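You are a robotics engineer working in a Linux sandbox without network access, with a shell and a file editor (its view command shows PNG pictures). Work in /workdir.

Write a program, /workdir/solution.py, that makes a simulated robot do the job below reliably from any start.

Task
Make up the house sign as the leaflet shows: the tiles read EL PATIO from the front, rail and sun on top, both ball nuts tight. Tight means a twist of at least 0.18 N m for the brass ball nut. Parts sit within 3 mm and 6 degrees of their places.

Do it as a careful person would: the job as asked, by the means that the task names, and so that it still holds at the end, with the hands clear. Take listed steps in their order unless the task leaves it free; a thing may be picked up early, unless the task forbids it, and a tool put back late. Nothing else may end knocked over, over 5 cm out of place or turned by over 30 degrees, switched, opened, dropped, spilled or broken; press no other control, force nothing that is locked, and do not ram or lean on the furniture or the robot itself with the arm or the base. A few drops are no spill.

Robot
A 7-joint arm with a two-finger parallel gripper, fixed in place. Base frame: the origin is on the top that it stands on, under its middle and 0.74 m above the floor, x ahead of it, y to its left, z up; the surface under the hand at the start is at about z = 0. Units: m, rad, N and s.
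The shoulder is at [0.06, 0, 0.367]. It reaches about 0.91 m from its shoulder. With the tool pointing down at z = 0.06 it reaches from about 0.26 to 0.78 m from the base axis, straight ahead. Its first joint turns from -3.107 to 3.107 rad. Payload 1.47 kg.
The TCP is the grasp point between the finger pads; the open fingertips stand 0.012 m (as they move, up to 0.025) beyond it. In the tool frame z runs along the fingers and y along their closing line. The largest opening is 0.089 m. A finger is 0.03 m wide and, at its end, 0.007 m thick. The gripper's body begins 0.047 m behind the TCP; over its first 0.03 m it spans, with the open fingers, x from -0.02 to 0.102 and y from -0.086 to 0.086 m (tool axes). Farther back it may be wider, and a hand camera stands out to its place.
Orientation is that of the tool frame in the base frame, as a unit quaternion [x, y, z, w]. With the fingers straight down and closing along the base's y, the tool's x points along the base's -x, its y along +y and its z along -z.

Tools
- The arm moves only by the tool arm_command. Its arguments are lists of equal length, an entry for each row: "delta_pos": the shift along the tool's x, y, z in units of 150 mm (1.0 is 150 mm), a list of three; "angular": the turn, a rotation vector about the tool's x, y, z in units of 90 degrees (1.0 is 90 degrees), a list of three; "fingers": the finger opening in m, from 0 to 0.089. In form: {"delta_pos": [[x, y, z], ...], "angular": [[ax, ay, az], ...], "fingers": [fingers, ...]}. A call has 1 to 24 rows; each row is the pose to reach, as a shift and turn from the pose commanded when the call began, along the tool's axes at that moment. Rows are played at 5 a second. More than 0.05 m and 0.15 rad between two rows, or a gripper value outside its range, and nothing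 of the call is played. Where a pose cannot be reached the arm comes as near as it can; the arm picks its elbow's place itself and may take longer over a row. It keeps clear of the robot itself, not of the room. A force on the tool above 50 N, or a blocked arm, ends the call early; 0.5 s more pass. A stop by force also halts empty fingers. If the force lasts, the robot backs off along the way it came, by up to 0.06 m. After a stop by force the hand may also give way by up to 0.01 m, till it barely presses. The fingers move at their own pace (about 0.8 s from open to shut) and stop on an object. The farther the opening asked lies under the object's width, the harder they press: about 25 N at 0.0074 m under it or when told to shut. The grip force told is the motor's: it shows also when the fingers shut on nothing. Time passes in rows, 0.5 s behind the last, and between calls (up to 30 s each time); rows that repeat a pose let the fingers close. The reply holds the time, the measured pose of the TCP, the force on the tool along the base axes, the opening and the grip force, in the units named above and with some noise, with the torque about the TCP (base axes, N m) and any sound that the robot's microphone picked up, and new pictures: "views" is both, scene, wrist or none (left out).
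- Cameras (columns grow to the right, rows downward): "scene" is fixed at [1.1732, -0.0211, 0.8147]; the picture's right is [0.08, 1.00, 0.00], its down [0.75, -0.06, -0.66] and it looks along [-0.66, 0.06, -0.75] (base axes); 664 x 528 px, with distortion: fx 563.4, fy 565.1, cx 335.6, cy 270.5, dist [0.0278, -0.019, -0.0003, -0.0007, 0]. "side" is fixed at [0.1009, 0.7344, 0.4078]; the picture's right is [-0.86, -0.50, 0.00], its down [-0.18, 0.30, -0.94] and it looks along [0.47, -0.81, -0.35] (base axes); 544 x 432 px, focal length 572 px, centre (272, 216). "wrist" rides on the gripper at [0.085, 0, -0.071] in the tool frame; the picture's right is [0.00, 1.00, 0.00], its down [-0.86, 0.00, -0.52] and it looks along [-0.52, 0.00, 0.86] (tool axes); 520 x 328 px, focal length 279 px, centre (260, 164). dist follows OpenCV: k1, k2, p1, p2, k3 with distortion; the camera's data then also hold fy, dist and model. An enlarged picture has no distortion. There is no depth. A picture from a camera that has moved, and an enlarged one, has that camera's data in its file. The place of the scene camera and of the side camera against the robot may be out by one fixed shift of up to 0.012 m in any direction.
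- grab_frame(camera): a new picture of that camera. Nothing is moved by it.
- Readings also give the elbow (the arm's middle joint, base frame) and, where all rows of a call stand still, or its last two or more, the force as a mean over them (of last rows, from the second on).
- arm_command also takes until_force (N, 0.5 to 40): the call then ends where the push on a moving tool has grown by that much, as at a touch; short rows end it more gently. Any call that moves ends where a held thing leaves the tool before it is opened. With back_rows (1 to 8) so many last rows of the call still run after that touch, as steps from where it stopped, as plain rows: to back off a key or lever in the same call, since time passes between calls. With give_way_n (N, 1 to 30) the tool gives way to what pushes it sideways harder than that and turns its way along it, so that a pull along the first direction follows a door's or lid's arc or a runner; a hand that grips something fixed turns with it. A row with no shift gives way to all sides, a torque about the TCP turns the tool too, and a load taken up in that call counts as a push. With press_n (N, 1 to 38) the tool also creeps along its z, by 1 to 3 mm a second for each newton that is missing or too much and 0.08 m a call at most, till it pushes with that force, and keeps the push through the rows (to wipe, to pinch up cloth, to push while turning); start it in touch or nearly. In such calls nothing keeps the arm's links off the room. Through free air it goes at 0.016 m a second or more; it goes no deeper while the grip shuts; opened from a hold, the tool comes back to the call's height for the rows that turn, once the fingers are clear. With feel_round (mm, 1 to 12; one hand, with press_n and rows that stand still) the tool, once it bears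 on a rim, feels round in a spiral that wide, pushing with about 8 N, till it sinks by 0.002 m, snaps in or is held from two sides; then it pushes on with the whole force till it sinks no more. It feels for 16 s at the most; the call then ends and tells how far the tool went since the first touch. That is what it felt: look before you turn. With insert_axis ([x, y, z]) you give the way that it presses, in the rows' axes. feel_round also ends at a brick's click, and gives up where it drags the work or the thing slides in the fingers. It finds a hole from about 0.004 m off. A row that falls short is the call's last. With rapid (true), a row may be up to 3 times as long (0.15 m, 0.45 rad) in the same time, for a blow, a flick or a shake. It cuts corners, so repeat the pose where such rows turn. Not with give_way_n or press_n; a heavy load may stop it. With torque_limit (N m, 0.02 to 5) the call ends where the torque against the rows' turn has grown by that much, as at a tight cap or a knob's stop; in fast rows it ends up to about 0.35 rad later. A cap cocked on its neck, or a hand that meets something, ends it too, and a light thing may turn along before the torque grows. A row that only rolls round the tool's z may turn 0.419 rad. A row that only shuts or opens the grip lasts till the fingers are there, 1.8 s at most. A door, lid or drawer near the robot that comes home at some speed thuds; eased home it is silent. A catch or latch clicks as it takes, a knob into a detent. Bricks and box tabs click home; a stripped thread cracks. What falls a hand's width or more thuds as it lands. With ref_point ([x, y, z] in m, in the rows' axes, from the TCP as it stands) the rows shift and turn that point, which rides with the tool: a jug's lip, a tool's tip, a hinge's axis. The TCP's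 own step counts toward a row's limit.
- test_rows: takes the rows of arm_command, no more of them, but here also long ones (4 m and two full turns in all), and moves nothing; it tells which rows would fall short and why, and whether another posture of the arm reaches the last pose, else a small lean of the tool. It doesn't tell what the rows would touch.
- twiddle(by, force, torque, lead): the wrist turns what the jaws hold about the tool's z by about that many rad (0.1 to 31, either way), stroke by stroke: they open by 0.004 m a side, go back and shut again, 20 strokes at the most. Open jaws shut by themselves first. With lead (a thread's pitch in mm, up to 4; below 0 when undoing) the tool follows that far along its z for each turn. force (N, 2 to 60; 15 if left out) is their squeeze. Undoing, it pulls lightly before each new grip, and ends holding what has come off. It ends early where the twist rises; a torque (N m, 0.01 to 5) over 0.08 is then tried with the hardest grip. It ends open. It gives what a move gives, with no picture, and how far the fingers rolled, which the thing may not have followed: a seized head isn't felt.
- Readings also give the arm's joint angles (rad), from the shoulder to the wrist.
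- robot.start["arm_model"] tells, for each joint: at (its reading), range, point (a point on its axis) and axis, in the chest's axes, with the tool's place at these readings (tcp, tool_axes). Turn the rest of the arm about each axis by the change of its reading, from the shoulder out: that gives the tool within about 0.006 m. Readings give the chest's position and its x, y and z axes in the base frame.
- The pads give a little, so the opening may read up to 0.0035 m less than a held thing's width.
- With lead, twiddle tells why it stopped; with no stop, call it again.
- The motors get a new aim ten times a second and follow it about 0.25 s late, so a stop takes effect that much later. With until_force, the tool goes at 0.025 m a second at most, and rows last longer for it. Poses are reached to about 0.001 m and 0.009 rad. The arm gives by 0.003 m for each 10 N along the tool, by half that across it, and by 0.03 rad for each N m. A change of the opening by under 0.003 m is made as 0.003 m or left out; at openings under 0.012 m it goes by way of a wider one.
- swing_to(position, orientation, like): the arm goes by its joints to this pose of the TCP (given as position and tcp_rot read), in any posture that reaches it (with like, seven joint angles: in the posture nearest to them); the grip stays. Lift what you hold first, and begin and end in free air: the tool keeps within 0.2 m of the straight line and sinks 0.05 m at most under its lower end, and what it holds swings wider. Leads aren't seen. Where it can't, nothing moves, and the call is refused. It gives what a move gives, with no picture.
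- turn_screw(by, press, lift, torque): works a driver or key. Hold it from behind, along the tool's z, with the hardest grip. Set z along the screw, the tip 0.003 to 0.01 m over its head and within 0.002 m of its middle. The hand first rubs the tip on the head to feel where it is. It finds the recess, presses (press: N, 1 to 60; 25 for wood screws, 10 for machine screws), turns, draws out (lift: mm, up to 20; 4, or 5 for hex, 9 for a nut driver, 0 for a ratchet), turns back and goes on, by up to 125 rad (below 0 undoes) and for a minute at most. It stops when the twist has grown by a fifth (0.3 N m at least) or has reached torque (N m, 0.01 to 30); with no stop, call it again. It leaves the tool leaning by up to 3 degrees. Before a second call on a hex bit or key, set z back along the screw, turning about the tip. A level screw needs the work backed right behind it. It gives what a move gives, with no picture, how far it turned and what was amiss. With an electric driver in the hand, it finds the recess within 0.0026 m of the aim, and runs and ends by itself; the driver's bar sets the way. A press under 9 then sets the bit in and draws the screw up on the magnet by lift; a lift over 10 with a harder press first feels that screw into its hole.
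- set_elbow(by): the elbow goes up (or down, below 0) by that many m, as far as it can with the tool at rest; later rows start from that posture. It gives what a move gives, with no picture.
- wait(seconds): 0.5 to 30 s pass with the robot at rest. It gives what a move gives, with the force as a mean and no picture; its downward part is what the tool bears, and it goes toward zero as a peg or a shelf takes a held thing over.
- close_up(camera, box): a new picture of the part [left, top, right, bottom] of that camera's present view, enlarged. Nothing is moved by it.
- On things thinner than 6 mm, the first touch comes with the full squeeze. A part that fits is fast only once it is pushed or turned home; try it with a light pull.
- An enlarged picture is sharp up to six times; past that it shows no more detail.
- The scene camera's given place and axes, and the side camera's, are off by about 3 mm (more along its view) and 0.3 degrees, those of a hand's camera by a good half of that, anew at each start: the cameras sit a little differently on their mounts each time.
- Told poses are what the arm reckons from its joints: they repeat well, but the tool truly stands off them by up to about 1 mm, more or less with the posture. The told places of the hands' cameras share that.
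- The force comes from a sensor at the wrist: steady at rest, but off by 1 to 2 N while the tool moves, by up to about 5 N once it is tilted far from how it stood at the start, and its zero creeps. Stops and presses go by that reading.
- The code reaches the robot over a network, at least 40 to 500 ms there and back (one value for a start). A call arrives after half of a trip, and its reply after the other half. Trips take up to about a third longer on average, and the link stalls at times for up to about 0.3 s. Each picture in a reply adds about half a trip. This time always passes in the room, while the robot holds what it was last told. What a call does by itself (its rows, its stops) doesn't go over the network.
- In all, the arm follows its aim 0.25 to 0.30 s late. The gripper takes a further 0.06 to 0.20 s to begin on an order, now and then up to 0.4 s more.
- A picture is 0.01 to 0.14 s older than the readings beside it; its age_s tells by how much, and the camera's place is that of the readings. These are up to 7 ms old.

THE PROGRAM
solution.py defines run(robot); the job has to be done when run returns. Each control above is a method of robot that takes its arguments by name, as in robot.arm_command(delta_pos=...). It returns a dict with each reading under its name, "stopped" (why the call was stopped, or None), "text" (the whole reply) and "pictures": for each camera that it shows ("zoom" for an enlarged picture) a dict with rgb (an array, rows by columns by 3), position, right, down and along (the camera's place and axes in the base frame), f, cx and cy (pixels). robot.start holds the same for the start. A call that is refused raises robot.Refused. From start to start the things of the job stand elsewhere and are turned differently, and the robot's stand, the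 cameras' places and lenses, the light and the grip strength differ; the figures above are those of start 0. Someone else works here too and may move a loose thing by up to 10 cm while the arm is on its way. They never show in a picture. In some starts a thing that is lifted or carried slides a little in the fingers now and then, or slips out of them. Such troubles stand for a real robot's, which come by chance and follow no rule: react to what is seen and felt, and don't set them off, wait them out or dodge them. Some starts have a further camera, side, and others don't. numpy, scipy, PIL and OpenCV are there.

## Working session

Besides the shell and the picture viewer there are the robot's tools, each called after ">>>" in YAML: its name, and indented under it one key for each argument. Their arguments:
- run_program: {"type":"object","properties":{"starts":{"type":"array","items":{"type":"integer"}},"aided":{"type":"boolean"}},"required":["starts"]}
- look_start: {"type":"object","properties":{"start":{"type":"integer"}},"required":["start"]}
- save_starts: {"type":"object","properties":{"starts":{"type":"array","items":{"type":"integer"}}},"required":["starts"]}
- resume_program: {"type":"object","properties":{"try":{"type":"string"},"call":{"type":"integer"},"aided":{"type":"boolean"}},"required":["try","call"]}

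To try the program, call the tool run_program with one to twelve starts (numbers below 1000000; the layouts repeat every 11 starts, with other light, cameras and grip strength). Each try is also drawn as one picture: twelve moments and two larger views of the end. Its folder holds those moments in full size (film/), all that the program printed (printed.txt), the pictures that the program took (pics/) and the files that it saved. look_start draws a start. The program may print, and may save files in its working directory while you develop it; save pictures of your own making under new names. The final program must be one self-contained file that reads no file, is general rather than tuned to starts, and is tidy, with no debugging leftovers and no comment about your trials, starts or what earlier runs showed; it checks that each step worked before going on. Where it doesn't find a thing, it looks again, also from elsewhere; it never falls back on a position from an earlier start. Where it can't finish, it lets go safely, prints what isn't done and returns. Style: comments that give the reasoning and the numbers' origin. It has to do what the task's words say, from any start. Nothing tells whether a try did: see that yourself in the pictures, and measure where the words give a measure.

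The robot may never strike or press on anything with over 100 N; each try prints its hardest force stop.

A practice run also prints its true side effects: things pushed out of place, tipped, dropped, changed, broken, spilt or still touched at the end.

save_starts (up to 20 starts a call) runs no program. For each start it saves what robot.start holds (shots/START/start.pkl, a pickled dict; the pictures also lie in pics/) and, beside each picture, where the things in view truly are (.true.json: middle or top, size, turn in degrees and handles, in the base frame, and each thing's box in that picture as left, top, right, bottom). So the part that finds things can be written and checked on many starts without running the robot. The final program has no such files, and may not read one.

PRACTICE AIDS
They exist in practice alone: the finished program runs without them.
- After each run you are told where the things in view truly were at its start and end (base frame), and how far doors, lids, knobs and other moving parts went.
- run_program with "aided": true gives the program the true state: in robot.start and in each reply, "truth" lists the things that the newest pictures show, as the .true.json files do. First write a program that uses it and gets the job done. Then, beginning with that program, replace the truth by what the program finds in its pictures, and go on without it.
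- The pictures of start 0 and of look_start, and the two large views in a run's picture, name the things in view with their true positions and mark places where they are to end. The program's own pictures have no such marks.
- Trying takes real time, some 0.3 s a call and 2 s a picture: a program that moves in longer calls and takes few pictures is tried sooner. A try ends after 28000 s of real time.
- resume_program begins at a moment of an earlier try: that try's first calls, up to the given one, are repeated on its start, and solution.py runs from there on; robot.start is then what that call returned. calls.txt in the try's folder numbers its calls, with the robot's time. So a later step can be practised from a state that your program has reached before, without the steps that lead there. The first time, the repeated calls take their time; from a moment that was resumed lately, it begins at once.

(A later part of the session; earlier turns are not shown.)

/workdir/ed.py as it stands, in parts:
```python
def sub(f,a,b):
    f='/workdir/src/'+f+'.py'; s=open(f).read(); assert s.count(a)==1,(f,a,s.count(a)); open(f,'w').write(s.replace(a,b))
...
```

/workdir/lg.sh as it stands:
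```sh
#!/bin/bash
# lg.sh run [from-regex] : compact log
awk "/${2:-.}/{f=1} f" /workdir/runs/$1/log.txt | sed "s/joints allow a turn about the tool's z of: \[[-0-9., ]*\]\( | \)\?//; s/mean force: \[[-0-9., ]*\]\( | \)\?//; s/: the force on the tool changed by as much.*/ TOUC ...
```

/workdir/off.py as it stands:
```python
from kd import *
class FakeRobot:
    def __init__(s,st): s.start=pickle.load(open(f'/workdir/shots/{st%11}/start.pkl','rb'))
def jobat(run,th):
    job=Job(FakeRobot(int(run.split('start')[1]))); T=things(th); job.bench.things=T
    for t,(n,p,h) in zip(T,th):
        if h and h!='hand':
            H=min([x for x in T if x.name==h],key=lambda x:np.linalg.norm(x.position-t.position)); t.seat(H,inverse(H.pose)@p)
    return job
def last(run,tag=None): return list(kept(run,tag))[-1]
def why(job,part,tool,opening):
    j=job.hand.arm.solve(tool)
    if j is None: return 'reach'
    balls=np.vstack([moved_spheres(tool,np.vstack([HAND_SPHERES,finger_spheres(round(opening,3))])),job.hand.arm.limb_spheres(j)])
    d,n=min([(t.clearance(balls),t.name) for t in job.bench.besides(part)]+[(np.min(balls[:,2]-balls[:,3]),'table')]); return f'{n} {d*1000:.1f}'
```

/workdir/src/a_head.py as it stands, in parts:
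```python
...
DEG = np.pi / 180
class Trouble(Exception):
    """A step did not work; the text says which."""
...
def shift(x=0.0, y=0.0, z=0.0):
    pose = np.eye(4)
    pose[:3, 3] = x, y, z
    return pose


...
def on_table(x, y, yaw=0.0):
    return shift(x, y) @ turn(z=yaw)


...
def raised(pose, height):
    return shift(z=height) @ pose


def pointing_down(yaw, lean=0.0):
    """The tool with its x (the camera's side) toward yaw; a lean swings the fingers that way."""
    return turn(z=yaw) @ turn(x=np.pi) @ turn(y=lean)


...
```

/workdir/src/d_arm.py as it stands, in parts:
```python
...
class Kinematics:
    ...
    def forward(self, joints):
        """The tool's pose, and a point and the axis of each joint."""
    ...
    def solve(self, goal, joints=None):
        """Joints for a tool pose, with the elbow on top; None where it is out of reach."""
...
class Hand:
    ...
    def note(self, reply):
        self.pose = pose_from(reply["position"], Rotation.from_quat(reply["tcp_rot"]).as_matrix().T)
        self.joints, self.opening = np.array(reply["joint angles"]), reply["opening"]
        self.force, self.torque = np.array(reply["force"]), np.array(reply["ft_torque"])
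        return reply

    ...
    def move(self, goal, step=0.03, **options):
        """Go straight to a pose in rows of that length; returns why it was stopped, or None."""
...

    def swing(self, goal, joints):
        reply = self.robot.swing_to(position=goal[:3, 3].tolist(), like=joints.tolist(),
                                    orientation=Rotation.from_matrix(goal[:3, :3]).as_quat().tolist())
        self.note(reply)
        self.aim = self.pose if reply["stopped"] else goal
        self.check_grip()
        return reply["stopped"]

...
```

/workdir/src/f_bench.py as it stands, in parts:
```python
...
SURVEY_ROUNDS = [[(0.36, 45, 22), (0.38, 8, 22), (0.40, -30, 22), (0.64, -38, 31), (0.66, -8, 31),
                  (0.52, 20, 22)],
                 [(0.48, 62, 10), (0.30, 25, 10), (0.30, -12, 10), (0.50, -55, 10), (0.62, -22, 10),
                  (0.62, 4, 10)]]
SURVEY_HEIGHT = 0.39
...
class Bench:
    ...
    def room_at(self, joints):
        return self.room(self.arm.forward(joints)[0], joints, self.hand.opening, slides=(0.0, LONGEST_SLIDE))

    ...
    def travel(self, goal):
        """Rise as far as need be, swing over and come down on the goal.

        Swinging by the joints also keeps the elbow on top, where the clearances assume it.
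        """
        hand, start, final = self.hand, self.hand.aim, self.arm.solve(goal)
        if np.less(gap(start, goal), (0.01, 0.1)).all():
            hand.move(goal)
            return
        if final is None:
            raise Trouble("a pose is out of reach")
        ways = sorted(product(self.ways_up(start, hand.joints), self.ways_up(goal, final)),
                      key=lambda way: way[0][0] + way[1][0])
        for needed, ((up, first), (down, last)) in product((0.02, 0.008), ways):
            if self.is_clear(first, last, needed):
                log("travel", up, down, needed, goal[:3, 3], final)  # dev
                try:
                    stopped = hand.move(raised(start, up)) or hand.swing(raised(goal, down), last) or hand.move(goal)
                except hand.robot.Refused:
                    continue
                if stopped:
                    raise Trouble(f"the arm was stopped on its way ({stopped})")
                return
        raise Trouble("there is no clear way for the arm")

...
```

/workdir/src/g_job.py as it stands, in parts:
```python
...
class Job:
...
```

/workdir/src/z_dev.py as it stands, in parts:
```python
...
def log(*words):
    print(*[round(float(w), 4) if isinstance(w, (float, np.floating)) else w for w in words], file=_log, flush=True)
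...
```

>>> run_program:
  starts: [33,34,38,43]
  aided: true

```text
start 33: the program ran to its end; ended at 1 s after 1 calls; force stops 0; side effects: none; picture: runs/014_start33/film.png
truly, at the start (base frame, m): lemon tile middle [0.787, -0.217, 0.05], turned 150.0 degrees; letter e tile middle [0.303, 0.238, 0.05], turned 147.0 degrees; letter l tile middle [0.854, -0.151, 0.05], turned 150.0 degrees; flower tile middle [0.276, 0.149, 0.05], turned 147.0 degrees; letter p tile middle [0.388, 0.185, 0.05], turned 147.0 degrees; letter a tile middle [0.811, -0.126, 0.05], turned 150.0 degrees; letter t tile middle [0.318, 0.122, 0.05], turned 147.0 degrees; letter i tile middle [0.744, -0.192, 0.05], turned 150.0 degrees; letter o tile middle [0.767, -0.101, 0.05], turned 150.0 degrees; lemon tile middle [0.345, 0.211, 0.05], turned 147.0 degrees; top rail middle [0.509, 0.161, 0.016], turned 134.0 degrees; sun crest middle [0.368, -0.041, 0.044], turned 107.0 degrees; brass ball nut middle [0.575, -0.337, 0.022], turned 173.0 degrees; brass ball nut middle [0.221, 0.114, 0.022], turned 166.0 degrees; crest stand middle [0.368, -0.041, 0.013], turned 107.0 degrees; house sign leaflet middle [0.276, -0.248, 0.133], turned 134.0 degrees
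truly, at the end (base frame, m): lemon tile middle [0.787, -0.217, 0.05], turned 150.0 degrees; letter e tile middle [0.303, 0.238, 0.05], turned 147.0 degrees; letter l tile middle [0.854, -0.151, 0.05], turned 150.0 degrees; flower tile middle [0.276, 0.149, 0.05], turned 147.0 degrees; letter p tile middle [0.388, 0.185, 0.05], turned 147.0 degrees; letter a tile middle [0.811, -0.126, 0.05], turned 150.0 degrees; letter t tile middle [0.318, 0.122, 0.05], turned 147.0 degrees; letter i tile middle [0.744, -0.192, 0.05], turned 150.0 degrees; letter o tile middle [0.767, -0.101, 0.05], turned 150.0 degrees; lemon tile middle [0.345, 0.211, 0.05], turned 147.0 degrees; top rail middle [0.509, 0.161, 0.016], turned 134.0 degrees; sun crest middle [0.368, -0.041, 0.044], turned 107.0 degrees; brass ball nut middle [0.575, -0.337, 0.022], turned 173.0 degrees; brass ball nut middle [0.221, 0.114, 0.022], turned 166.0 degrees; crest stand middle [0.368, -0.041, 0.013], turned 107.0 degrees; house sign leaflet middle [0.276, -0.248, 0.133], turned 134.0 degrees
Stopped: there is no clear way for the arm. Not done: lemon tile, E tile, L tile, flower tile, P tile, A tile, T tile, I tile, O tile, lemon tile, rail, nut, nut, sun.
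real 1 cpu 1 calls 1

start 34: the program ran to its end; ended at 806 s after 422 calls; force stops 0; side effects: ns rail on the floor; picture: runs/014_start34/film.png
truly, at the start (base frame, m): lemon tile middle [0.675, -0.263, 0.05], turned 132.0 degrees; letter e tile middle [0.215, 0.362, 0.05], turned 167.0 degrees; letter l tile middle [0.759, -0.221, 0.05], turned 132.0 degrees; flower tile middle [0.219, 0.268, 0.05], turned 167.0 degrees; letter p tile middle [0.312, 0.339, 0.05], turned 167.0 degrees; letter a tile middle [0.725, -0.184, 0.05], turned 132.0 degrees; letter t tile middle [0.267, 0.257, 0.05], turned 167.0 degrees; letter i tile middle [0.641, -0.226, 0.05], turned 132.0 degrees; letter o tile middle [0.691, -0.147, 0.05], turned 132.0 degrees; lemon tile middle [0.264, 0.35, 0.05], turned 167.0 degrees; top rail middle [0.611, 0.118, 0.016], turned 139.0 degrees; sun crest middle [0.372, -0.031, 0.044], turned 121.0 degrees; brass ball nut middle [0.595, -0.258, 0.022], turned 147.0 degrees; brass ball nut middle [0.184, 0.087, 0.022], turned 130.0 degrees; tile stand middle [0.253, 0.306, 0.013], turned 167.0 degrees
truly, at the end (base frame, m): lemon tile middle [0.359, 0.136, 0.06], turned 135.0 degrees; letter e tile middle [0.576, -0.081, 0.06], turned 135.0 degrees; letter l tile middle [0.548, -0.054, 0.06], turned 135.0 degrees; flower tile middle [0.522, -0.026, 0.06], turned 135.0 degrees; letter p tile middle [0.494, 0.001, 0.06], turned 135.0 degrees; letter a tile middle [0.467, 0.028, 0.06], turned 135.0 degrees; letter t tile middle [0.44, 0.055, 0.06], turned 135.0 degrees; letter i tile middle [0.413, 0.082, 0.06], turned 135.0 degrees; letter o tile middle [0.386, 0.109, 0.06], turned 135.0 degrees; lemon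 tile middle [0.603, -0.108, 0.06], turned 135.0 degrees; top rail middle [0.83, 0.381, -0.729], turned -126.0 degrees; sun crest middle [0.372, -0.031, 0.044], turned 121.0 degrees; brass ball nut middle [0.595, -0.258, 0.022], turned 147.0 degrees; brass ball nut middle [0.184, 0.087, 0.022], turned 130.0 degrees
The rail is tried again: it slipped.
Stopped: the rail is gone. Not done: rail, nut, nut, sun.
real 469 cpu 18 calls 422

start 38: the program ran to its end; ended at 254 s after 224 calls; force stops 0; side effects: none; picture: runs/014_start38/film.png
truly, at the start (base frame, m): lemon tile middle [0.719, -0.29, 0.05], turned 102.0 degrees; letter e tile middle [0.306, 0.172, 0.05], turned 148.0 degrees; letter l tile middle [0.812, -0.295, 0.05], turned 102.0 degrees; flower tile middle [0.28, 0.082, 0.05], turned 148.0 degrees; letter p tile middle [0.391, 0.119, 0.05], turned 148.0 degrees; letter a tile middle [0.802, -0.246, 0.05], turned 102.0 degrees; letter t tile middle [0.323, 0.056, 0.05], turned 148.0 degrees; letter i tile middle [0.708, -0.241, 0.05], turned 102.0 degrees; letter o tile middle [0.791, -0.198, 0.05], turned 102.0 degrees; lemon tile middle [0.349, 0.146, 0.05], turned 148.0 degrees; top rail middle [0.555, 0.056, 0.016], turned -49.0 degrees; sun crest middle [0.397, -0.088, 0.044], turned 143.0 degrees; brass ball nut middle [0.628, -0.358, 0.022], turned 133.0 degrees; brass ball nut middle [0.253, -0.082, 0.022], turned 132.0 degrees; crest stand middle [0.397, -0.088, 0.013], turned 143.0 degrees; tile stand middle [0.325, 0.107, 0.013], turned 148.0 degrees
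truly, at the end (base frame, m): lemon tile middle [0.718, -0.29, 0.05], turned 102.0 degrees; letter e tile middle [0.306, 0.172, 0.05], turned 148.0 degrees; letter l tile middle [0.811, -0.295, 0.05], turned 102.0 degrees; flower tile middle [0.28, 0.082, 0.05], turned 148.0 degrees; letter p tile middle [0.391, 0.119, 0.05], turned 148.0 degrees; letter a tile middle [0.801, -0.248, 0.05], turned 102.0 degrees; letter t tile middle [0.323, 0.056, 0.05], turned 148.0 degrees; letter i tile middle [0.708, -0.241, 0.05], turned 102.0 degrees; letter o tile middle [0.79, -0.198, 0.05], turned 102.0 degrees; lemon tile middle [0.638, -0.214, 0.06], turned 135.0 degrees; top rail middle [0.555, 0.056, 0.016], turned -49.0 degrees; sun crest middle [0.397, -0.088, 0.044], turned 143.0 degrees; brass ball nut middle [0.628, -0.358, 0.022], turned 133.0 degrees; brass ball nut middle [0.253, -0.082, 0.022], turned 132.0 degrees; tile stand middle [0.757, -0.256, 0.013], turned 102.0 degrees; house sign leaflet middle [0.395, -0.343, 0.133], turned 129.0 degrees
Stopped: there is no clear way for the arm. Not done: E tile, L tile, flower tile, P tile, A tile, T tile, I tile, O tile, lemon tile, rail, nut, nut, sun.
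real 214 cpu 33 calls 160

start 43: the program ran to its end; ended at 1092 s after 490 calls; force stops 0; side effects: none; picture: runs/014_start43/film.png
truly, at the start (base frame, m): lemon tile middle [0.751, -0.325, 0.05], turned 151.0 degrees; letter e tile middle [0.246, 0.235, 0.05], turned 158.0 degrees; letter l tile middle [0.816, -0.259, 0.05], turned 151.0 degrees; flower tile middle [0.235, 0.143, 0.05], turned 158.0 degrees; letter p tile middle [0.339, 0.198, 0.05], turned 158.0 degrees; letter a tile middle [0.773, -0.235, 0.05], turned 151.0 degrees; letter t tile middle [0.282, 0.124, 0.05], turned 158.0 degrees; letter i tile middle [0.707, -0.301, 0.05], turned 151.0 degrees; letter o tile middle [0.729, -0.21, 0.05], turned 151.0 degrees; lemon tile middle [0.292, 0.217, 0.05], turned 158.0 degrees; top rail middle [0.68, -0.043, 0.016], turned -46.0 degrees; sun crest middle [0.254, -0.085, 0.044], turned 135.0 degrees; brass ball nut middle [0.538, -0.341, 0.022], turned 118.0 degrees; brass ball nut middle [0.333, -0.024, 0.022], turned 153.0 degrees; tile stand middle [0.275, 0.175, 0.013], turned 158.0 degrees; crest stand middle [0.254, -0.085, 0.013], turned 135.0 degrees
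truly, at the end (base frame, m): lemon tile middle [0.394, 0.03, 0.06], turned 135.0 degrees; letter e tile middle [0.611, -0.187, 0.06], turned 135.0 degrees; letter l tile middle [0.584, -0.16, 0.06], turned 135.0 degrees; flower tile middle [0.557, -0.133, 0.06], turned 135.0 degrees; letter p tile middle [0.529, -0.106, 0.06], turned 135.0 degrees; letter a tile middle [0.502, -0.078, 0.06], turned 135.0 degrees; letter t tile middle [0.475, -0.052, 0.06], turned 135.0 degrees; letter i tile middle [0.448, -0.024, 0.06], turned 135.0 degrees; letter o tile middle [0.421, 0.003, 0.06], turned 135.0 degrees; lemon tile middle [0.638, -0.214, 0.06], turned 135.0 degrees; top rail middle [0.516, -0.093, 0.105], turned -45.0 degrees; sun crest middle [0.516, -0.092, 0.139], turned 135.0 degrees; brass ball nut middle [0.66, -0.236, 0.128], turned -126.0 degrees; brass ball nut middle [0.372, 0.052, 0.128], turned -91.0 degrees; crest stand middle [0.254, -0.085, 0.013], turned 135.0 degrees; tile stand middle [0.275, 0.173, 0.013], turned 158.0 degrees
The sign is made up.
real 640 cpu 15 calls 490
```

```bash
cd /workdir && ./lg.sh 014_start33 | tail -20; echo ------; ./lg.sh 014_start38 'park' 230 | tail -50
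```

```text
  [1] arm_c t1.2 n3  [0.4588, -0.0571, 0.39] F [-0.1, -0.7, 0.1] M [0.09, -0.01, 0.0] o 0.0889 q [-1.67, -0.869, 1.073, 2.068, 0.738, 1.581, 2.356] 
Traceback (most recent call last):
  File "solution.py", line 1479, in run
    job.make_sign()
    ~~~~~~~~~~~~~^^
  File "solution.py", line 1463, in make_sign
    bench.survey()
    ~~~~~~~~~~~~^^
  File "solution.py", line 948, in survey
    views += self.tour(stops)
  File "solution.py", line 937, in tour
    self.travel(pose @ pointing_down(0, lean * DEG))
    ~~~~~~~~~~~^^^^^^^^^^^^^^^^^^^^^^^^^^^^^^^^^^^^^
  File "solution.py", line 902, in travel
    raise Trouble("there is no clear way for the arm")
<run_path>.Trouble: there is no clear way for the arm

------
  [149] arm_c t231.9 n1  [0.7988, -0.2368, 0.1063] F [0.2, 0.3, -0.8] M [-0.07, 0.01, -0.01] o 0.0081 q [-0.086, 1.346, -0.105, 0.75, -0.925, 0.965, 1.782] 
attempt [-0.  0.  0.]
  [150] arm_c t235.8 n23 {'until_force': 4} [0.7988, -0.2369, 0.0941] F [0.0, 0.1, 0.9] M [0.01, 0.02, 0.03] o 0.0081 q [-0.086, 1.386, -0.11, 0.712, -0.92, 0.963, 1.784] stopped in row 17 TOUCH
feel A tile [1.564  0.1617 4.1737] [-0.2 -0.2  1.7]
  [151] arm_c t238.5 n11 {'until_force': 9} [0.7996, -0.2366, 0.0939] F [0.9, 0.1, 1.3] M [0.02, -0.01, -0.01] o 0.0081 q [-0.086, 1.389, -0.113, 0.709, -0.916, 0.963, 1.784] stopped in row 10 TOUCH
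feel A tile [ 1.5761 -0.7776  3.9875] [ 0.7 -0.2  2.1]
  [152] arm_c t240.1 n4  [0.799, -0.2374, 0.1113] F [0.3, 0.3, -0.8] M [-0.07, 0.03, -0.03] o 0.0081 q [-0.082, 1.335, -0.113, 0.759, -0.916, 0.963, 1.778] 
  [153] arm_c t241.2 n2  [0.7924, -0.2381, 0.1105] F [0.5, 0.2, -0.3] M [-0.02, 0.05, -0.05] o 0.0081 q [-0.079, 1.288, -0.122, 0.845, -0.93, 0.934, 1.81] 
attempt [-6.3497 -1.3896  0.    ]
  [154] arm_c t243.2 n24 {'until_force': 4} [0.7929, -0.2384, 0.108] F [0.5, 0.1, 0.6] M [-0.01, 0.04, -0.04] o 0.0081 q [-0.08, 1.299, -0.122, 0.833, -0.927, 0.935, 1.808] stopped in row 7 TOUCH
feel A tile [ 1.36    6.246  18.0737] [ 0.  -0.1  0.9]
  [155] arm_c t244.7 n24 {'until_force': 4} [0.7932, -0.2384, 0.108] F [0.3, -0.1, 0.9] M [0.02, 0.08, -0.04] o 0.0081 q [-0.08, 1.302, -0.124, 0.827, -0.925, 0.937, 1.805] stopped in row 5 TOUCH
feel A tile [ 1.2959  5.9529 18.0737] [-0.2 -0.3  1.2]
slid 4.0737
  [156] arm_c t245.5 n1  [0.7925, -0.2382, 0.1105] F [0.2, -0.1, -0.5] M [0.02, 0.01, 0.0] o 0.0081 q [-0.079, 1.29, -0.124, 0.841, -0.925, 0.935, 1.806] 
  [157] arm_c t246.5 n2  [0.7982, -0.2368, 0.111] F [0.4, -0.2, -0.3] M [0.03, 0.03, -0.02] o 0.0081 q [-0.08, 1.33, -0.119, 0.77, -0.911, 0.958, 1.78] 
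attempt [-0.  0.  0.]
  [158] arm_c t251.5 n24 {'until_force': 4} [0.7989, -0.2369, 0.0937] F [0.3, 0.4, 0.8] M [-0.04, 0.03, -0.02] o 0.0081 q [-0.082, 1.388, -0.124, 0.712, -0.902, 0.96, 1.78] stopped in row 22 TOUCH
feel A tile [ 1.5427  0.064  -0.3   ] [-0.1  0.6  1.1]
  [159] arm_c t252.9 n2  [0.7989, -0.2369, 0.0936] F [0.1, 0.5, -0.2] M [-0.07, 0.0, 0.01] o 0.0261 q [-0.082, 1.388, -0.124, 0.712, -0.902, 0.96, 1.78] 
  [160] arm_c t254.3 n4  [0.7987, -0.2367, 0.1987] F [0.3, -0.2, -0.6] M [-0.04, 0.02, -0.01] o 0.0261 q [-0.068, 1.14, -0.119, 0.878, -0.876, 1.005, 1.698] 
Traceback (most recent call last):
  File "solution.py", line 1479, in run
    job.make_sign()
    ~~~~~~~~~~~~~^^
  File "solution.py", line 1467, in make_sign
    self.set_tiles(frame)
    ~~~~~~~~~~~~~~^^^^^^^
  File "solution.py", line 1437, in set_tiles
    self.bring(tile, seats)
    ~~~~~~~~~~^^^^^^^^^^^^^
  File "solution.py", line 1237, in bring
    grip, seat = self.plan(part, goals) or self.make_room(part, goals)
                                           ~~~~~~~~~~~~~~^^^^^^^^^^^^^
  File "solution.py", line 1223, in make_room
    self.bring(tile, slots)
    ~~~~~~~~~~^^^^^^^^^^^^^
  File "solution.py", line 1245, in bring
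    self.transfer(part, grip, seat)
    ~~~~~~~~~~~~~^^^^^^^^^^^^^^^^^^
  File "solution.py", line 1276, in transfer
    self.put(part, grip, seat)
    ~~~~~~~~^^^^^^^^^^^^^^^^^^
  File "solution.py", line 1308, in put
    bench.travel(raised(seat.pose @ inverse(part.place), HOVER))
    ~~~~~~~~~~~~^^^^^^^^^^^^^^^^^^^^^^^^^^^^^^^^^^^^^^^^^^^^^^^^
  File "solution.py", line 902, in travel
    raise Trouble("there is no clear way for the arm")
<run_path>.Trouble: there is no clear way for the arm
```

```bash
cd /workdir && ./lg.sh 014_start34 'grip rail' 250 | head -70
```

```text
grip rail [0.     3.1416 0.    ] [-0.    -0.     0.029] 0.022 [0.4807 0.014  0.089 ]
  [331] arm_c t637.7 n2  [0.3592, 0.1352, 0.1913] F [-0.1, -0.7, -0.2] M [0.13, -0.04, 0.0] o 0.0888 q [0.379, -0.234, 0.049, 2.726, 0.017, 0.648, 1.197] 
travel 0.0 0.0 0.02 [0.6714 0.1789 0.2278] [ 0.2844  0.6638 -0.      1.391  -0.      1.0868 -0.5011]
  [332] swing t640.9 n0  [0.6717, 0.1791, 0.2274] F [0.0, -0.5, 0.0] M [0.1, -0.02, 0.0] o 0.0888 q [0.281, 0.665, 0.005, 1.389, -0.002, 1.089, -0.501] 
refine rail 0.8819 [0.6113 0.1184 0.    ] 139.4676
  [335] arm_c t644.9 n2  [0.6715, 0.1793, 0.2275] F [0.0, -0.5, 0.1] M [0.09, -0.01, 0.0] o 0.0421 q [0.281, 0.665, 0.005, 1.391, -0.002, 1.087, -0.499] 
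travel 0.0 0.0 0.02 [0.6113 0.1184 0.139 ] [ 0.2112  0.5603 -0.      1.8439 -0.      0.7373  0.9186]
  [336] swing t647.7 n0  [0.6113, 0.1181, 0.1392] F [0.0, -0.5, 0.5] M [0.1, -0.02, 0.0] o 0.0421 q [0.218, 0.562, -0.009, 1.841, 0.014, 0.742, 0.906] 
  [337] arm_c t653.1 n11 {'until_force': 6} [0.6111, 0.1182, 0.0292] F [0.1, -0.6, -0.2] M [0.11, 0.0, 0.0] o 0.0421 q [0.22, 0.806, -0.009, 1.803, 0.021, 0.534, 0.899] 
  [338] arm_c t654.9 n2  [0.6113, 0.1181, 0.0293] F [-0.4, -1.0, 0.2] M [0.09, -0.07, -0.07] o 0.0219 q [0.22, 0.806, -0.009, 1.803, 0.021, 0.536, 0.899] 
   TRUE HELD top rail [0.611, 0.118, 0.016] err [-0.2  0.3  0.1] yaw 139.0 140 tilt 0
  [341] arm_c t658.9 n5  [0.6114, 0.1181, 0.0486] F [0.3, -0.5, -4.1] M [0.1, 0.02, 0.0] o 0.0219 q [0.22, 0.759, -0.01, 1.817, 0.021, 0.569, 0.897] 
  [342] arm_c t660.8 n5  [0.6107, 0.1186, 0.1328] F [0.1, -0.5, 0.0] M [0.1, 0.0, 0.0] o 0.0 q [0.227, 0.572, -0.017, 1.845, 0.021, 0.726, 0.901] stopped in row 5: the held thing left the tool; the commanded pose is now the measured one
     TEXT stopped in row 5: the held thing left the tool; the commanded pose is now the measured one
  [343] arm_c t662.8 n2  [0.6106, 0.1186, 0.1327] F [0.1, -0.4, 0.1] M [0.08, 0.01, 0.01] o 0.0416 q [0.227, 0.572, -0.017, 1.845, 0.021, 0.728, 0.901] 
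  [344] arm_c t663.9 n1  [0.6108, 0.1185, 0.1388] F [0.2, -0.9, -0.2] M [0.15, 0.01, 0.0] o 0.0416 q [0.227, 0.56, -0.017, 1.843, 0.019, 0.74, 0.901] 
  [345] arm_c t665.9 n2  [0.6109, 0.1185, 0.1388] F [0.0, -0.7, -0.3] M [0.13, -0.01, 0.0] o 0.0888 q [0.227, 0.562, -0.017, 1.843, 0.021, 0.74, 0.901] 
travel 0.0 0.0 0.02 [0.7282 0.1501 0.2717] [ 0.2207  0.8698 -0.0001  0.9159  0.      1.3559 -0.0412]
  [346] swing t668.2 n0  [0.7283, 0.1501, 0.2715] F [0.6, -0.8, -0.6] M [0.14, 0.07, -0.01] o 0.0888 q [0.215, 0.873, 0.01, 0.911, -0.005, 1.36, -0.038] 
   TRUE OFF top rail [0.626, 0.137, 0.011] err [  0.3 -23.9  -5. ] yaw 140.0 139 tilt 90
again rail 0.9254 [0.6207 0.1316] 141.0
travel 0.0 0.0 0.02 [0.6811 0.192  0.2278] [ 0.2996  0.7162 -0.      1.3036 -0.      1.1218 -0.4859]
  [349] swing t672.0 n0  [0.6809, 0.1919, 0.2274] F [-0.1, -0.8, 0.1] M [0.13, -0.02, 0.0] o 0.0888 q [0.286, 0.717, 0.017, 1.304, -0.012, 1.122, -0.48] 
   TRUE OFF top rail [0.626, 0.137, 0.011] err [-0.7 -7.5 -5. ] yaw 140.0 141 tilt 90
travel 0.0 0.0 0.02 [0.5603 0.0712 0.2278] [ 0.1412  0.2348  0.      2.0478 -0.0001  0.8589  2.4974]
  [352] swing t678.7 n0  [0.5601, 0.071, 0.2278] F [0.3, -0.7, 0.1] M [0.12, 0.02, 0.01] o 0.0888 q [0.204, 0.234, -0.066, 2.049, 0.019, 0.859, 2.485] 
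   TRUE OFF top rail [0.626, 0.137, 0.011] err [-0.7 -7.5 -5. ] yaw 140.0 141 tilt 90
settle rail [0.66 0.72 0.65] [0.6258 0.1365 0.011 ] [0.6397 0.7686 0.    ]
grip rail [ 1.5229 -1.5229  0.9702] [0.     0.0191 0.0436] 0.029 [0.6658 0.1765 0.    ]
  [355] arm_c t682.7 n2  [0.5602, 0.071, 0.2277] F [0.2, -0.7, 0.2] M [0.13, 0.01, 0.0] o 0.0888 q [0.204, 0.236, -0.066, 2.047, 0.019, 0.859, 2.484] 
travel 0.0 0.0 0.02 [0.6862 0.1969 0.2228] [ 0.3045  0.7478 -0.      1.265  -0.      1.1288 -0.481 ]
  [356] swing t687.3 n0  [0.6861, 0.1969, 0.223] F [0.2, -0.7, 0.0] M [0.12, 0.0, 0.0] o 0.0888 q [0.302, 0.747, 0.005, 1.267, -0.003, 1.129, -0.482] 
   TRUE OFF top rail [0.626, 0.137, 0.011] err [ 0.1 -0.   0.5] yaw 140.0 140 tilt 90
refine rail 0.8378 [0.6165 0.1246 0.011 ] 140.1379
  [359] arm_c t691.4 n2  [0.6861, 0.1968, 0.2231] F [0.2, -0.8, 0.0] M [0.13, 0.01, 0.01] o 0.0408 q [0.3, 0.747, 0.005, 1.267, -0.003, 1.127, -0.48] 
travel 0.0 0.0 0.02 [0.6445 0.158  0.1401] [ 0.3497  1.0485 -0.0014  0.961  -0.2131  1.5166 -0.4732]
  [360] swing t693.1 n0  [0.6444, 0.1584, 0.1399] F [0.4, -0.7, 0.0] M [0.1, 0.04, -0.04] o 0.0408 q [0.354, 1.044, -0.009, 0.97, -0.206, 1.51, -0.478] 
  [361] arm_c t698.5 n11 {'until_force': 6} [0.644, 0.1577, 0.0297] F [0.2, -0.8, 0.0] M [0.12, 0.0, -0.03] o 0.0408 q [0.349, 1.251, -0.009, 0.911, -0.209, 1.363, -0.449] 
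  [362] arm_c t700.3 n2  [0.644, 0.1579, 0.0299] F [-0.4, -0.6, 0.9] M [0.17, 0.09, 0.1] o 0.0289 q [0.349, 1.251, -0.009, 0.911, -0.209, 1.363, -0.449] 
   TRUE HELD top rail [0.626, 0.136, 0.011] err [-1.   0.1  0.7] yaw 140.0 140 tilt 90
  [365] arm_c t704.4 n5  [0.6447, 0.1583, 0.0502] F [0.0, -0.7, -4.1] M [0.22, -0.11, -0.02] o 0.0289 q [0.351, 1.204, -0.009, 0.937, -0.211, 1.382, -0.45] 
  [366] arm_c t706.5 n5  [0.6443, 0.1586, 0.1406] F [0.3, -1.0, -3.9] M [0.26, -0.06, -0.04] o 0.0289 q [0.354, 1.047, -0.007, 0.962, -0.209, 1.517, -0.475] 
travel 0.04 0.16 0.02 [0.6593 0.1941 0.153 ] [ 0.6548  1.0878 -0.0016  1.1593 -1.0504  1.5171  2.2992]
  [367] arm_c t708.5 n2  [0.6448, 0.1586, 0.1806] F [0.2, -0.8, -4.4] M [0.22, -0.08, -0.03] o 0.0289 q [0.356, 1.005, -0.007, 0.923, -0.208, 1.595, -0.49] 
  [368] swing t713.2 n0  [0.6596, 0.1939, 0.3126] F [-0.2, -1.0, -4.1] M [0.16, 0.0, 0.09] o 0.0289 q [0.661, 0.819, 0.009, 1.197, -1.052, 1.642, 2.101] 
  [369] arm_c t715.4 n6  [0.6603, 0.1941, 0.1535] F [0.0, -0.7, -3.8] M [0.14, 0.01, 0.04] o 0.0289 q [0.663, 1.086, -0.017, 1.162, -1.042, 1.506, 2.293] 
   TRUE HELD top rail [0.667, 0.175, 0.125] err [ 0.2 -0.2  2.2] yaw 21.0 20 tilt 4
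  [372] arm_c t722.3 n10 {'until_force': 4} [0.6591, 0.1945, 0.0549] F [0.0, -1.0, -4.2] M [0.15, 0.01, 0.04] o 0.0289 q [0.649, 1.342, 0.003, 0.974, -1.063, 1.482, 2.353] 
attempt [-0.  0.  0.]
  [373] arm_c t726.3 n18 {'until_force': 4} [0.6592, 0.194, 0.0439] F [0.3, -0.6, -1.7] M [0.09, 0.13, -0.01] o 0.0289 q [0.649, 1.377, 0.0, 0.939, -1.058, 1.48, 2.349] stopped in row 15 TOUCH
feel rail [-0.3574  0.0626  0.8178] [0.3 0.4 2.5]
  [374] arm_c t727.8 n2  [0.6592, 0.1939, 0.0438] F [-0.1, -0.9, -0.3] M [0.03, -0.04, 0.06] o 0.0405 q [0.653, 1.377, -0.003, 0.942, -1.061, 1.478, 2.36] 
     TEXT heard: thud, thud
  [375] arm_c t729.6 n4  [0.6586, 0.1941, 0.1536] F [-0.2, -1.1, -0.5] M [0.04, -0.05, 0.08] o 0.0405 q [0.661, 1.087, -0.012, 1.161, -1.044, 1.515, 2.299] 
  [376] arm_c t731.6 n2  [0.6589, 0.1942, 0.1537] F [-0.1, -1.1, -0.2] M [0.06, -0.03, 0.07] o 0.0883 q [0.661, 1.089, -0.012, 1.157, -1.044, 1.517, 2.299] 
travel 0.0 0.0 0.02 [0.7114 0.1888 0.2939] [ 0.2841  0.5512 -0.0011  1.4614 -0.0066  0.8672  0.025 ]
  [377] swing t735.5 n0  [0.7114, 0.1883, 0.294] F [0.3, -0.8, 0.1] M [0.12, 0.02, 0.04] o 0.0883 q [0.276, 0.55, 0.009, 1.464, -0.01, 0.866, 0.03] 
   TRUE OFF top rail [0.83, 0.381, -0.729] err [ 224.8  135.  -745. ] yaw -126.0 20 tilt 90
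again rail 0.0567 [0.6788 0.1415] 45.0
travel 0.0 0.0 0.02 [0.6658 0.2982 0.2717] [ 0.4574  0.8093 -0.      1.02   -0.      1.3123 -1.1135]
  [380] swing t740.2 n0  [0.6659, 0.2987, 0.2721] F [-0.3, -0.6, -0.2] M [0.1, -0.08, 0.01] o 0.0883 q [0.447, 0.813, 0.019, 1.012, -0.016, 1.316, -1.105] 
   TRUE OFF top rail [0.83, 0.381, -0.729] err [ 224.8  135.  -745. ] yaw -126.0 20 tilt 90
again rail 0.0461 [0.5738 0.2255] 45.0
travel 0.0 0.0 0.02 [0.7266 0.0712 0.2717] [ 0.1061  0.7819 -0.0001  1.0666  0.      1.2931  1.1532]
  [383] swing t746.1 n0  [0.7269, 0.0708, 0.2718] F [0.0, -0.8, -0.1] M [0.14, -0.03, 0.01] o 0.0883 q [0.113, 0.787, -0.012, 1.058, 0.01, 1.3, 1.148] 
   TRUE OFF top rail [0.83, 0.381, -0.729] err [ 224.8  135.  -745. ] yaw -126.0 20 tilt 90
again rail 0.0528 [0.7178 0.0365] 45.0
travel 0.0 0.0 0.02 [0.3146 0.2547 0.39  ] [ 0.7852 -0.7154 -0.0001  2.6003  0.      0.8727 -0.0004]
  [386] swing t751.2 n0  [0.3143, 0.2542, 0.3902] F [0.1, -0.8, 0.2] M [0.13, 0.0, 0.05] o 0.0883 q [0.757, -0.717, 0.024, 2.602, 0.021, 0.873, -0.019] 
   TRUE OFF top rail [0.83, 0.381, -0.729] err [ 224.8  135.  -745. ] yaw -126.0 20 tilt 90
```

View /workdir/runs/014_start34/film.png

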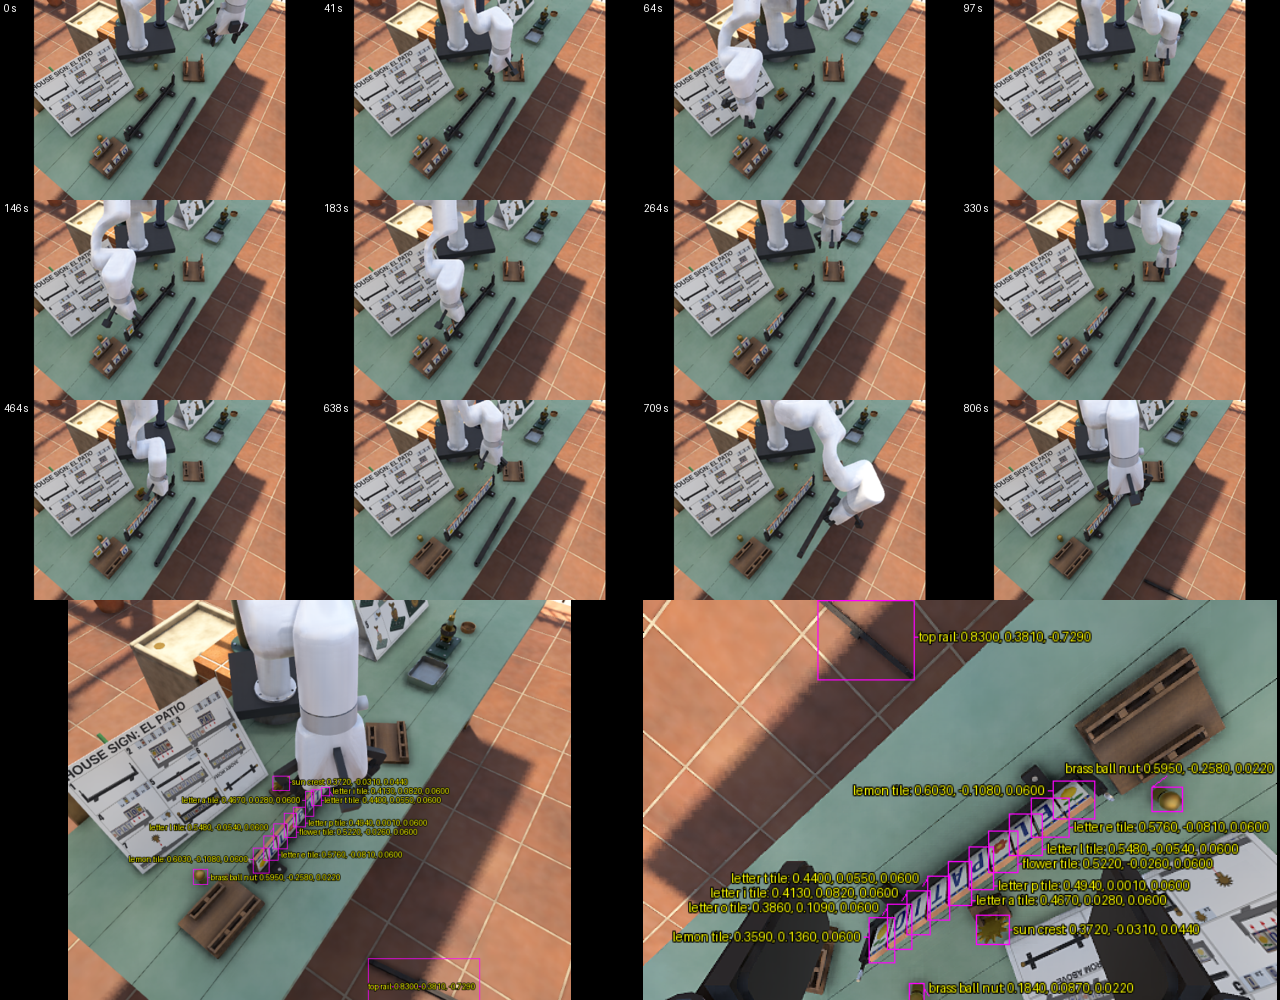

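```bash
cd /workdir && grep -n "def survey" -A22 bak/src_013/f_bench.py; ./lg.sh 014_start38 'park' 200 | head -34
cat > t_w.py <<'E'
from off import *
job=Job(FakeRobot(33)); b=job.bench; h=job.hand
first=np.array([-1.67, -0.869, 1.073, 2.068, 0.738, 1.581, 2.356])
r,a,l=SURVEY_ROUNDS[0][0]
g=on_table(*b.arm.points[0,:2],a*DEG)@shift(r,0,SURVEY_HEIGHT)@pointing_down(0,l*DEG)
last=b.arm.solve(g); print(last)
print([round(b.room_at(j)*1000) for j in np.linspace(first,last,20)])
for s in range(11): print(s, FakeRobot(s).start['joint angles'], FakeRobot(s).start['position'])
E
python3 t_w.py
```

```text
121:    def survey(self):
122-        """Look over the table and find everything; where something is missing, look again."""
123-        hand, views = self.hand, []
124-        hand.move(raised(hand.aim, SURVEY_HEIGHT - hand.aim[2, 3]))
125-        for stops in SURVEY_ROUNDS:
126-            for radius, azimuth, lean in stops:
127-                pose = on_table(*self.arm.points[0, :2], azimuth * DEG) @ shift(radius, 0, SURVEY_HEIGHT)
128-                pose = pose @ pointing_down(0, lean * DEG)
129-                if hand.swing(pose, self.arm.solve(pose)):
130-                    raise Trouble("the arm was stopped while it looked round")
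131-                views.append(hand.look())
132-            missing = self.find_all(views)
133-            if not missing:
134-                return
135-        raise Trouble(f"found no {missing}")
136-
137-    def find_all(self, views):
138-        """Find the things from the largest down; returns the name of one that is missing."""
139-        del self.things[1:]
140-        known = PLINTH[:1]
141-        for name, kind in KINDS.items():
142-            yaws = np.arange(0, kind.period, 3) * DEG
143-            for _ in range(kind.count):
park A tile
grip A tile [-0.     -2.2689 -0.    ] [ 0.0098 -0.      0.0772] 0.008 [0.3488 0.1451 0.012 ]
  [72] arm_c t115.4 n2  [0.6378, -0.2131, 0.1912] F [0.2, -0.1, 0.4] M [0.0, 0.03, 0.01] o 0.0888 q [-0.328, 0.634, -0.031, 1.552, 0.021, 0.958, 0.419] 
travel 0.0 0.0 0.02 [ 0.7995 -0.2379  0.1992] [-0.1192  1.1488 -0.0015  0.8524 -0.9839  1.0536  1.7207]
  [73] swing t117.7 n0  [0.7994, -0.2379, 0.1984] F [0.4, 0.3, -0.1] M [-0.03, 0.04, -0.04] o 0.0888 q [-0.103, 1.15, -0.04, 0.855, -0.949, 1.038, 1.714] 
refine tile stand 1.0 [ 0.7577 -0.2571  0.    ] 102.2751
measure A tile 1.0 [-0.2844  0.3595]
  [76] arm_c t120.5 n2  [0.7996, -0.238, 0.1989] F [0.4, 0.1, 0.0] M [0.0, 0.05, -0.03] o 0.0261 q [-0.103, 1.15, -0.042, 0.855, -0.949, 1.038, 1.714] 
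  [77] arm_c t121.3 n1  [0.7996, -0.238, 0.1989] F [0.3, 0.1, -0.2] M [-0.04, 0.03, -0.02] o 0.0261 q [-0.103, 1.15, -0.042, 0.855, -0.949, 1.038, 1.714] 
  [78] arm_c t126.3 n11 {'until_force': 6} [0.7992, -0.2382, 0.0899] F [0.7, -0.1, -0.1] M [0.0, 0.06, -0.05] o 0.0261 q [-0.098, 1.412, -0.084, 0.675, -0.942, 0.979, 1.785] 
  [79] arm_c t127.7 n2  [0.799, -0.2381, 0.0892] F [0.7, 0.0, -0.4] M [-0.03, 0.04, -0.05] o 0.0081 q [-0.098, 1.412, -0.084, 0.677, -0.942, 0.979, 1.785] 
   TRUE HELD letter a tile [0.8, -0.247, 0.05] err [ 0.2  0.9 -1.5] yaw 102.0 102 tilt 0
  [82] arm_c t130.4 n5  [0.7992, -0.2384, 0.1089] F [0.6, 0.1, -0.2] M [0.01, 0.06, -0.05] o 0.0081 q [-0.094, 1.351, -0.086, 0.735, -0.941, 0.979, 1.78] 
  [83] arm_c t132.3 n5  [0.7991, -0.2374, 0.1988] F [0.7, -0.1, -0.3] M [0.0, 0.06, -0.04] o 0.0081 q [-0.086, 1.147, -0.08, 0.864, -0.915, 1.025, 1.709] 
travel 0.04 0.04 0.02 [0.3572 0.1399 0.1999] [ 0.0978  0.2901  0.0015  2.1824  0.4852  1.4474 -2.7545]
  [84] arm_c t133.6 n2  [0.7991, -0.2376, 0.2393] F [0.3, 0.1, -0.3] M [0.0, 0.03, -0.02] o 0.0081 q [-0.084, 1.084, -0.075, 0.867, -0.892, 1.061, 1.656] 
travel 0.04 0.08 0.02 [0.3572 0.1399 0.1999] [ 0.0978  0.2901  0.0015  2.1824  0.4852  1.4474 -2.7545]
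travel 0.08 0.04 0.02 [0.3572 0.1399 0.1999] [ 0.0978  0.2901  0.0015  2.1824  0.4852  1.4474 -2.7545]
  [85] arm_c t135.2 n2  [0.7991, -0.2378, 0.2791] F [0.6, 0.0, -0.3] M [0.0, 0.05, -0.04] o 0.0081 q [-0.082, 1.04, -0.073, 0.843, -0.871, 1.107, 1.599] 
travel 0.04 0.12 0.02 [0.3572 0.1399 0.1999] [ 0.0978  0.2901  0.0015  2.1824  0.4852  1.4474 -2.7545]
  [86] arm_c t136.5 n2  [0.7993, -0.2385, 0.2395] F [0.3, -0.3, -0.5] M [0.0, 0.03, -0.01] o 0.0081 q [-0.108, 1.086, -0.021, 0.86, -0.944, 1.079, 1.669] 
travel 0.08 0.08 0.02 [0.3572 0.1399 0.1999] [ 0.0978  0.2901  0.0015  2.1824  0.4852  1.4474 -2.7545]
  [87] arm_c t137.7 n2  [0.7996, -0.238, 0.2786] F [0.8, 0.2, -0.7] M [-0.07, 0.07, -0.08] o 0.0081 q [-0.106, 1.045, -0.016, 0.831, -0.918, 1.126, 1.607] 
travel 0.12 0.04 0.02 [0.3572 0.1399 0.1999] [ 0.0978  0.2901  0.0015  2.1824  0.4852  1.4474 -2.7545]
  [88] arm_c t138.9 n2  [0.7989, -0.2379, 0.3192] F [0.3, 0.0, -0.2] M [0.02, 0.04, -0.02] o 0.0081 q [-0.103, 1.016, -0.014, 0.778, -0.892, 1.18, 1.541] 
travel 0.04 0.16 0.02 [0.3572 0.1399 0.1999] [ 0.0978  0.2901  0.0015  2.1824  0.4852  1.4474 -2.7545]
  [89] arm_c t140.5 n3  [0.7988, -0.238, 0.2389] F [0.1, -0.1, 0.0] M [0.06, 0.03, 0.0] o 0.0081 q [-0.096, 1.082, -0.051, 0.869, -0.918, 1.068, 1.665] 
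travel 0.08 0.12 0.02 [0.3572 0.1399 0.1999] [ 0.0978  0.2901  0.0015  2.1824  0.4852  1.4474 -2.7545]
  [90] arm_c t141.7 n2  [0.7995, -0.2379, 0.2787] F [0.7, 0.2, -0.7] M [-0.05, 0.06, -0.07] o 0.0081 q [-0.094, 1.045, -0.045, 0.833, -0.892, 1.117, 1.6] 
travel 0.12 0.08 0.02 [0.3572 0.1399 0.1999] [ 0.0978  0.2901  0.0015  2.1824  0.4852  1.4474 -2.7545]
  [91] arm_c t142.9 n2  [0.7992, -0.2379, 0.3183] F [0.7, 0.1, -0.4] M [-0.01, 0.07, -0.07] o 0.0081 q [-0.091, 1.023, -0.042, 0.773, -0.866, 1.175, 1.532] 
travel 0.16 0.04 0.02 [0.3572 0.1399 0.1999] [ 0.0978  0.2901  0.0015  2.1824  0.4852  1.4474 -2.7545]
  [92] arm_c t144.2 n2  [0.7992, -0.2375, 0.3594] F [0.5, -0.2, -0.1] M [0.04, 0.06, -0.04] o 0.0081 q [-0.086, 1.031, -0.042, 0.653, -0.838, 1.25, 1.449] 
travel 0.08 0.16 0.02 [0.3572 0.1399 0.1999] [ 0.0978  0.2901  0.0015  2.1824  0.4852  1.4474 -2.7545]
[ 0.7853 -0.7159  0.      2.6014  0.0001  0.872  -0.0001]
[30, 30, 30, 6, -23, -51, -68, -85, -105, -103, -80, -60, -42, -29, -16, -3, 10, 20, 27, 30]
0 [0.691, -0.209, -0.033, 2.154, -0.009, 1.197, -2.48] [0.3883, 0.2516, 0.3648]
1 [-0.653, -0.204, -0.08, 2.114, -0.017, 1.232, 2.416] [0.3677, -0.2811, 0.3774]
2 [-1.051, -0.548, 0.093, 2.431, 0.051, 1.258, 2.152] [0.2479, -0.2573, 0.3658]
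3 [1.632, -0.616, -1.152, 2.241, -0.592, 1.243, -2.368] [0.4485, 0.1146, 0.3222]
4 [1.649, -0.571, -1.15, 2.255, -0.557, 1.201, -2.353] [0.4435, 0.1324, 0.316]
5 [-0.744, -0.213, 0.119, 2.166, 0.028, 1.189, 2.505] [0.3974, -0.2373, 0.3616]
6 [-1.803, -0.939, 1.182, 2.199, 0.848, 1.471, 2.187] [0.4512, -0.1019, 0.326]
7 [-0.833, -0.222, 0.108, 2.258, 0.026, 1.103, 2.403] [0.3648, -0.2653, 0.3323]
8 [-1.824, -0.857, 1.166, 2.18, 0.777, 1.44, 2.18] [0.4454, -0.1264, 0.3378]
9 [0.632, 0.037, 0.129, 1.838, -0.003, 1.269, -2.381] [0.4145, 0.337, 0.3833]
10 [1.47, 1.073, -1.95, 2.215, 0.955, 1.543, 2.307] [0.4624, -0.0263, 0.3129]
```

```bash
cd /workdir && cat ed.py && python3 - <<'E'
from ed import *
sub('f_bench','''                try:
                    stopped = hand.move(raised(start, up)) or hand.swing(raised(goal, down), last) or hand.move(goal)
                except hand.robot.Refused:
                    continue
''','''                stopped = hand.move(raised(start, up)) or hand.swing(raised(goal, down), last) or hand.move(goal)
''')
sub('d_arm','''    def swing(self, goal, joints):
        reply = self.robot.swing_to(position=goal[:3, 3].tolist(), like=joints.tolist(),
                                    orientation=Rotation.from_matrix(goal[:3, :3]).as_quat().tolist())
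        self.note(reply)
''','''    def swing(self, goal, joints, splits=3):
        """Go to a pose by the joints. A swing that the robot finds too wide is made in halves."""
        try:
            reply = self.note(self.robot.swing_to(position=goal[:3, 3].tolist(), like=joints.tolist(),
                                                  orientation=Rotation.from_matrix(goal[:3, :3]).as_quat().tolist()))
        except self.robot.Refused as refusal:
            log("refused", refusal)  # dev
            if splits == 0:
                raise Trouble(f"a swing was refused ({refusal})") from refusal
            half_way = (self.joints + joints) / 2
            return (self.swing(self.arm.forward(half_way)[0], half_way, splits - 1)
                    or self.swing(goal, joints, splits - 1))
''')
E
cat > t_w.py <<'E'
from off import *
job=Job(FakeRobot(33)); b=job.bench; h=job.hand
for first in ([-1.67, -0.869, 1.073, 2.068, 0.738, 1.581, 2.356],[1.632, -0.616, -1.152, 2.241, -0.592, 1.243, -2.368],[1.47, 1.073, -1.95, 2.215, 0.955, 1.543, 2.307]):
  first=np.array(first)
  for r,a,l in SURVEY_ROUNDS[0]:
    g=on_table(*b.arm.points[0,:2],a*DEG)@shift(r,0,SURVEY_HEIGHT)@pointing_down(0,l*DEG)
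    last=b.arm.solve(g)
    J=np.linspace(first,last,20); P=np.array([b.arm.forward(j)[0][:3,3] for j in J])
    print(r,a,min([round(b.room_at(j)*1000) for j in J]), P.min(0).round(2),P.max(0).round(2))
E
python3 t_w.py; ./lg.sh 013_start33 | head -8
```

```text
def sub(f,a,b):
    f='/workdir/src/'+f+'.py'; s=open(f).read(); assert s.count(a)==1,(f,a,s.count(a)); open(f,'w').write(s.replace(a,b))
def span(f,a,b,new):
    f='/workdir/src/'+f+'.py'; s=open(f).read(); i=s.index(a); j=s.index(b,i) if b else len(s); open(f,'w').write(s[:i]+new+s[j:])
0.36 45 -105 [ 0.31 -0.06  0.39] [0.46 0.25 0.45]
0.38 8 -98 [ 0.43 -0.06  0.39] [0.46 0.05 0.45]
0.4 -30 -63 [ 0.4  -0.2   0.39] [ 0.46 -0.06  0.45]
0.64 -38 11 [ 0.46 -0.39  0.39] [ 0.56 -0.06  0.51]
0.66 -8 -6 [ 0.46 -0.12  0.39] [ 0.71 -0.06  0.52]
0.52 20 -55 [ 0.46 -0.06  0.39] [0.55 0.18 0.48]
0.36 45 30 [0.31 0.11 0.32] [0.45 0.25 0.4 ]
0.38 8 30 [0.43 0.05 0.32] [0.45 0.11 0.4 ]
0.4 -30 5 [ 0.41 -0.2   0.32] [0.46 0.11 0.4 ]
0.64 -38 30 [ 0.45 -0.39  0.32] [0.59 0.11 0.44]
0.66 -8 30 [ 0.45 -0.09  0.32] [0.71 0.11 0.45]
0.52 20 30 [0.45 0.11 0.32] [0.55 0.18 0.42]
0.36 45 30 [ 0.31 -0.03  0.17] [0.46 0.25 0.39]
0.38 8 30 [ 0.37 -0.06  0.16] [0.46 0.05 0.39]
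0.4 -30 5 [ 0.36 -0.2   0.16] [ 0.46 -0.03  0.39]
0.64 -38 30 [ 0.44 -0.39  0.15] [ 0.56 -0.03  0.39]
0.66 -8 30 [ 0.46 -0.12  0.15] [ 0.71 -0.03  0.39]
0.52 20 30 [ 0.43 -0.05  0.16] [0.55 0.18 0.39]
  [1] arm_c t1.2 n3  [0.4592, -0.0568, 0.3901] F [-0.3, -0.4, 0.2] M [0.06, -0.05, -0.01] o 0.0889 q [-1.672, -0.869, 1.075, 2.066, 0.74, 1.583, 2.354] 
  [2] swing t4.8 n0  [0.3146, 0.2544, 0.3895] F [-0.1, -0.4, 0.5] M [0.03, 0.02, 0.0] o 0.0889 q [0.766, -0.717, 0.017, 2.604, 0.014, 0.869, -0.014] 
  [5] swing t7.6 n0  [0.4363, 0.0523, 0.39] F [0.0, -0.1, -0.1] M [0.01, 0.0, 0.0] o 0.0889 q [0.143, -0.634, -0.005, 2.552, 0.002, 0.841, -0.007] 
  [8] swing t10.5 n0  [0.4061, -0.2011, 0.3904] F [0.1, 0.2, -0.1] M [-0.02, 0.01, -0.01] o 0.0889 q [-0.52, -0.557, -0.007, 2.501, 0.0, 0.812, -0.009] 
  [11] swing t13.3 n0  [0.5649, -0.395, 0.3899] F [0.0, 0.4, 0.5] M [-0.05, 0.0, -0.01] o 0.0889 q [-0.583, 0.194, -0.087, 1.833, 0.026, 0.579, -0.017] 
  [14] swing t16.7 n0  [0.713, -0.093, 0.391] F [-0.1, 0.0, -0.2] M [0.0, -0.02, 0.0] o 0.0889 q [-0.147, 0.253, 0.005, 1.752, 0.007, 0.597, -0.007] 
  [17] swing t20.0 n0  [0.549, 0.1772, 0.3894] F [-0.1, -0.2, 0.3] M [0.02, 0.01, 0.0] o 0.0889 q [0.337, -0.131, 0.01, 2.138, 0.003, 0.75, 0.0] 
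found leaflet 0.7767 [ 0.299 -0.274] 132.0
```

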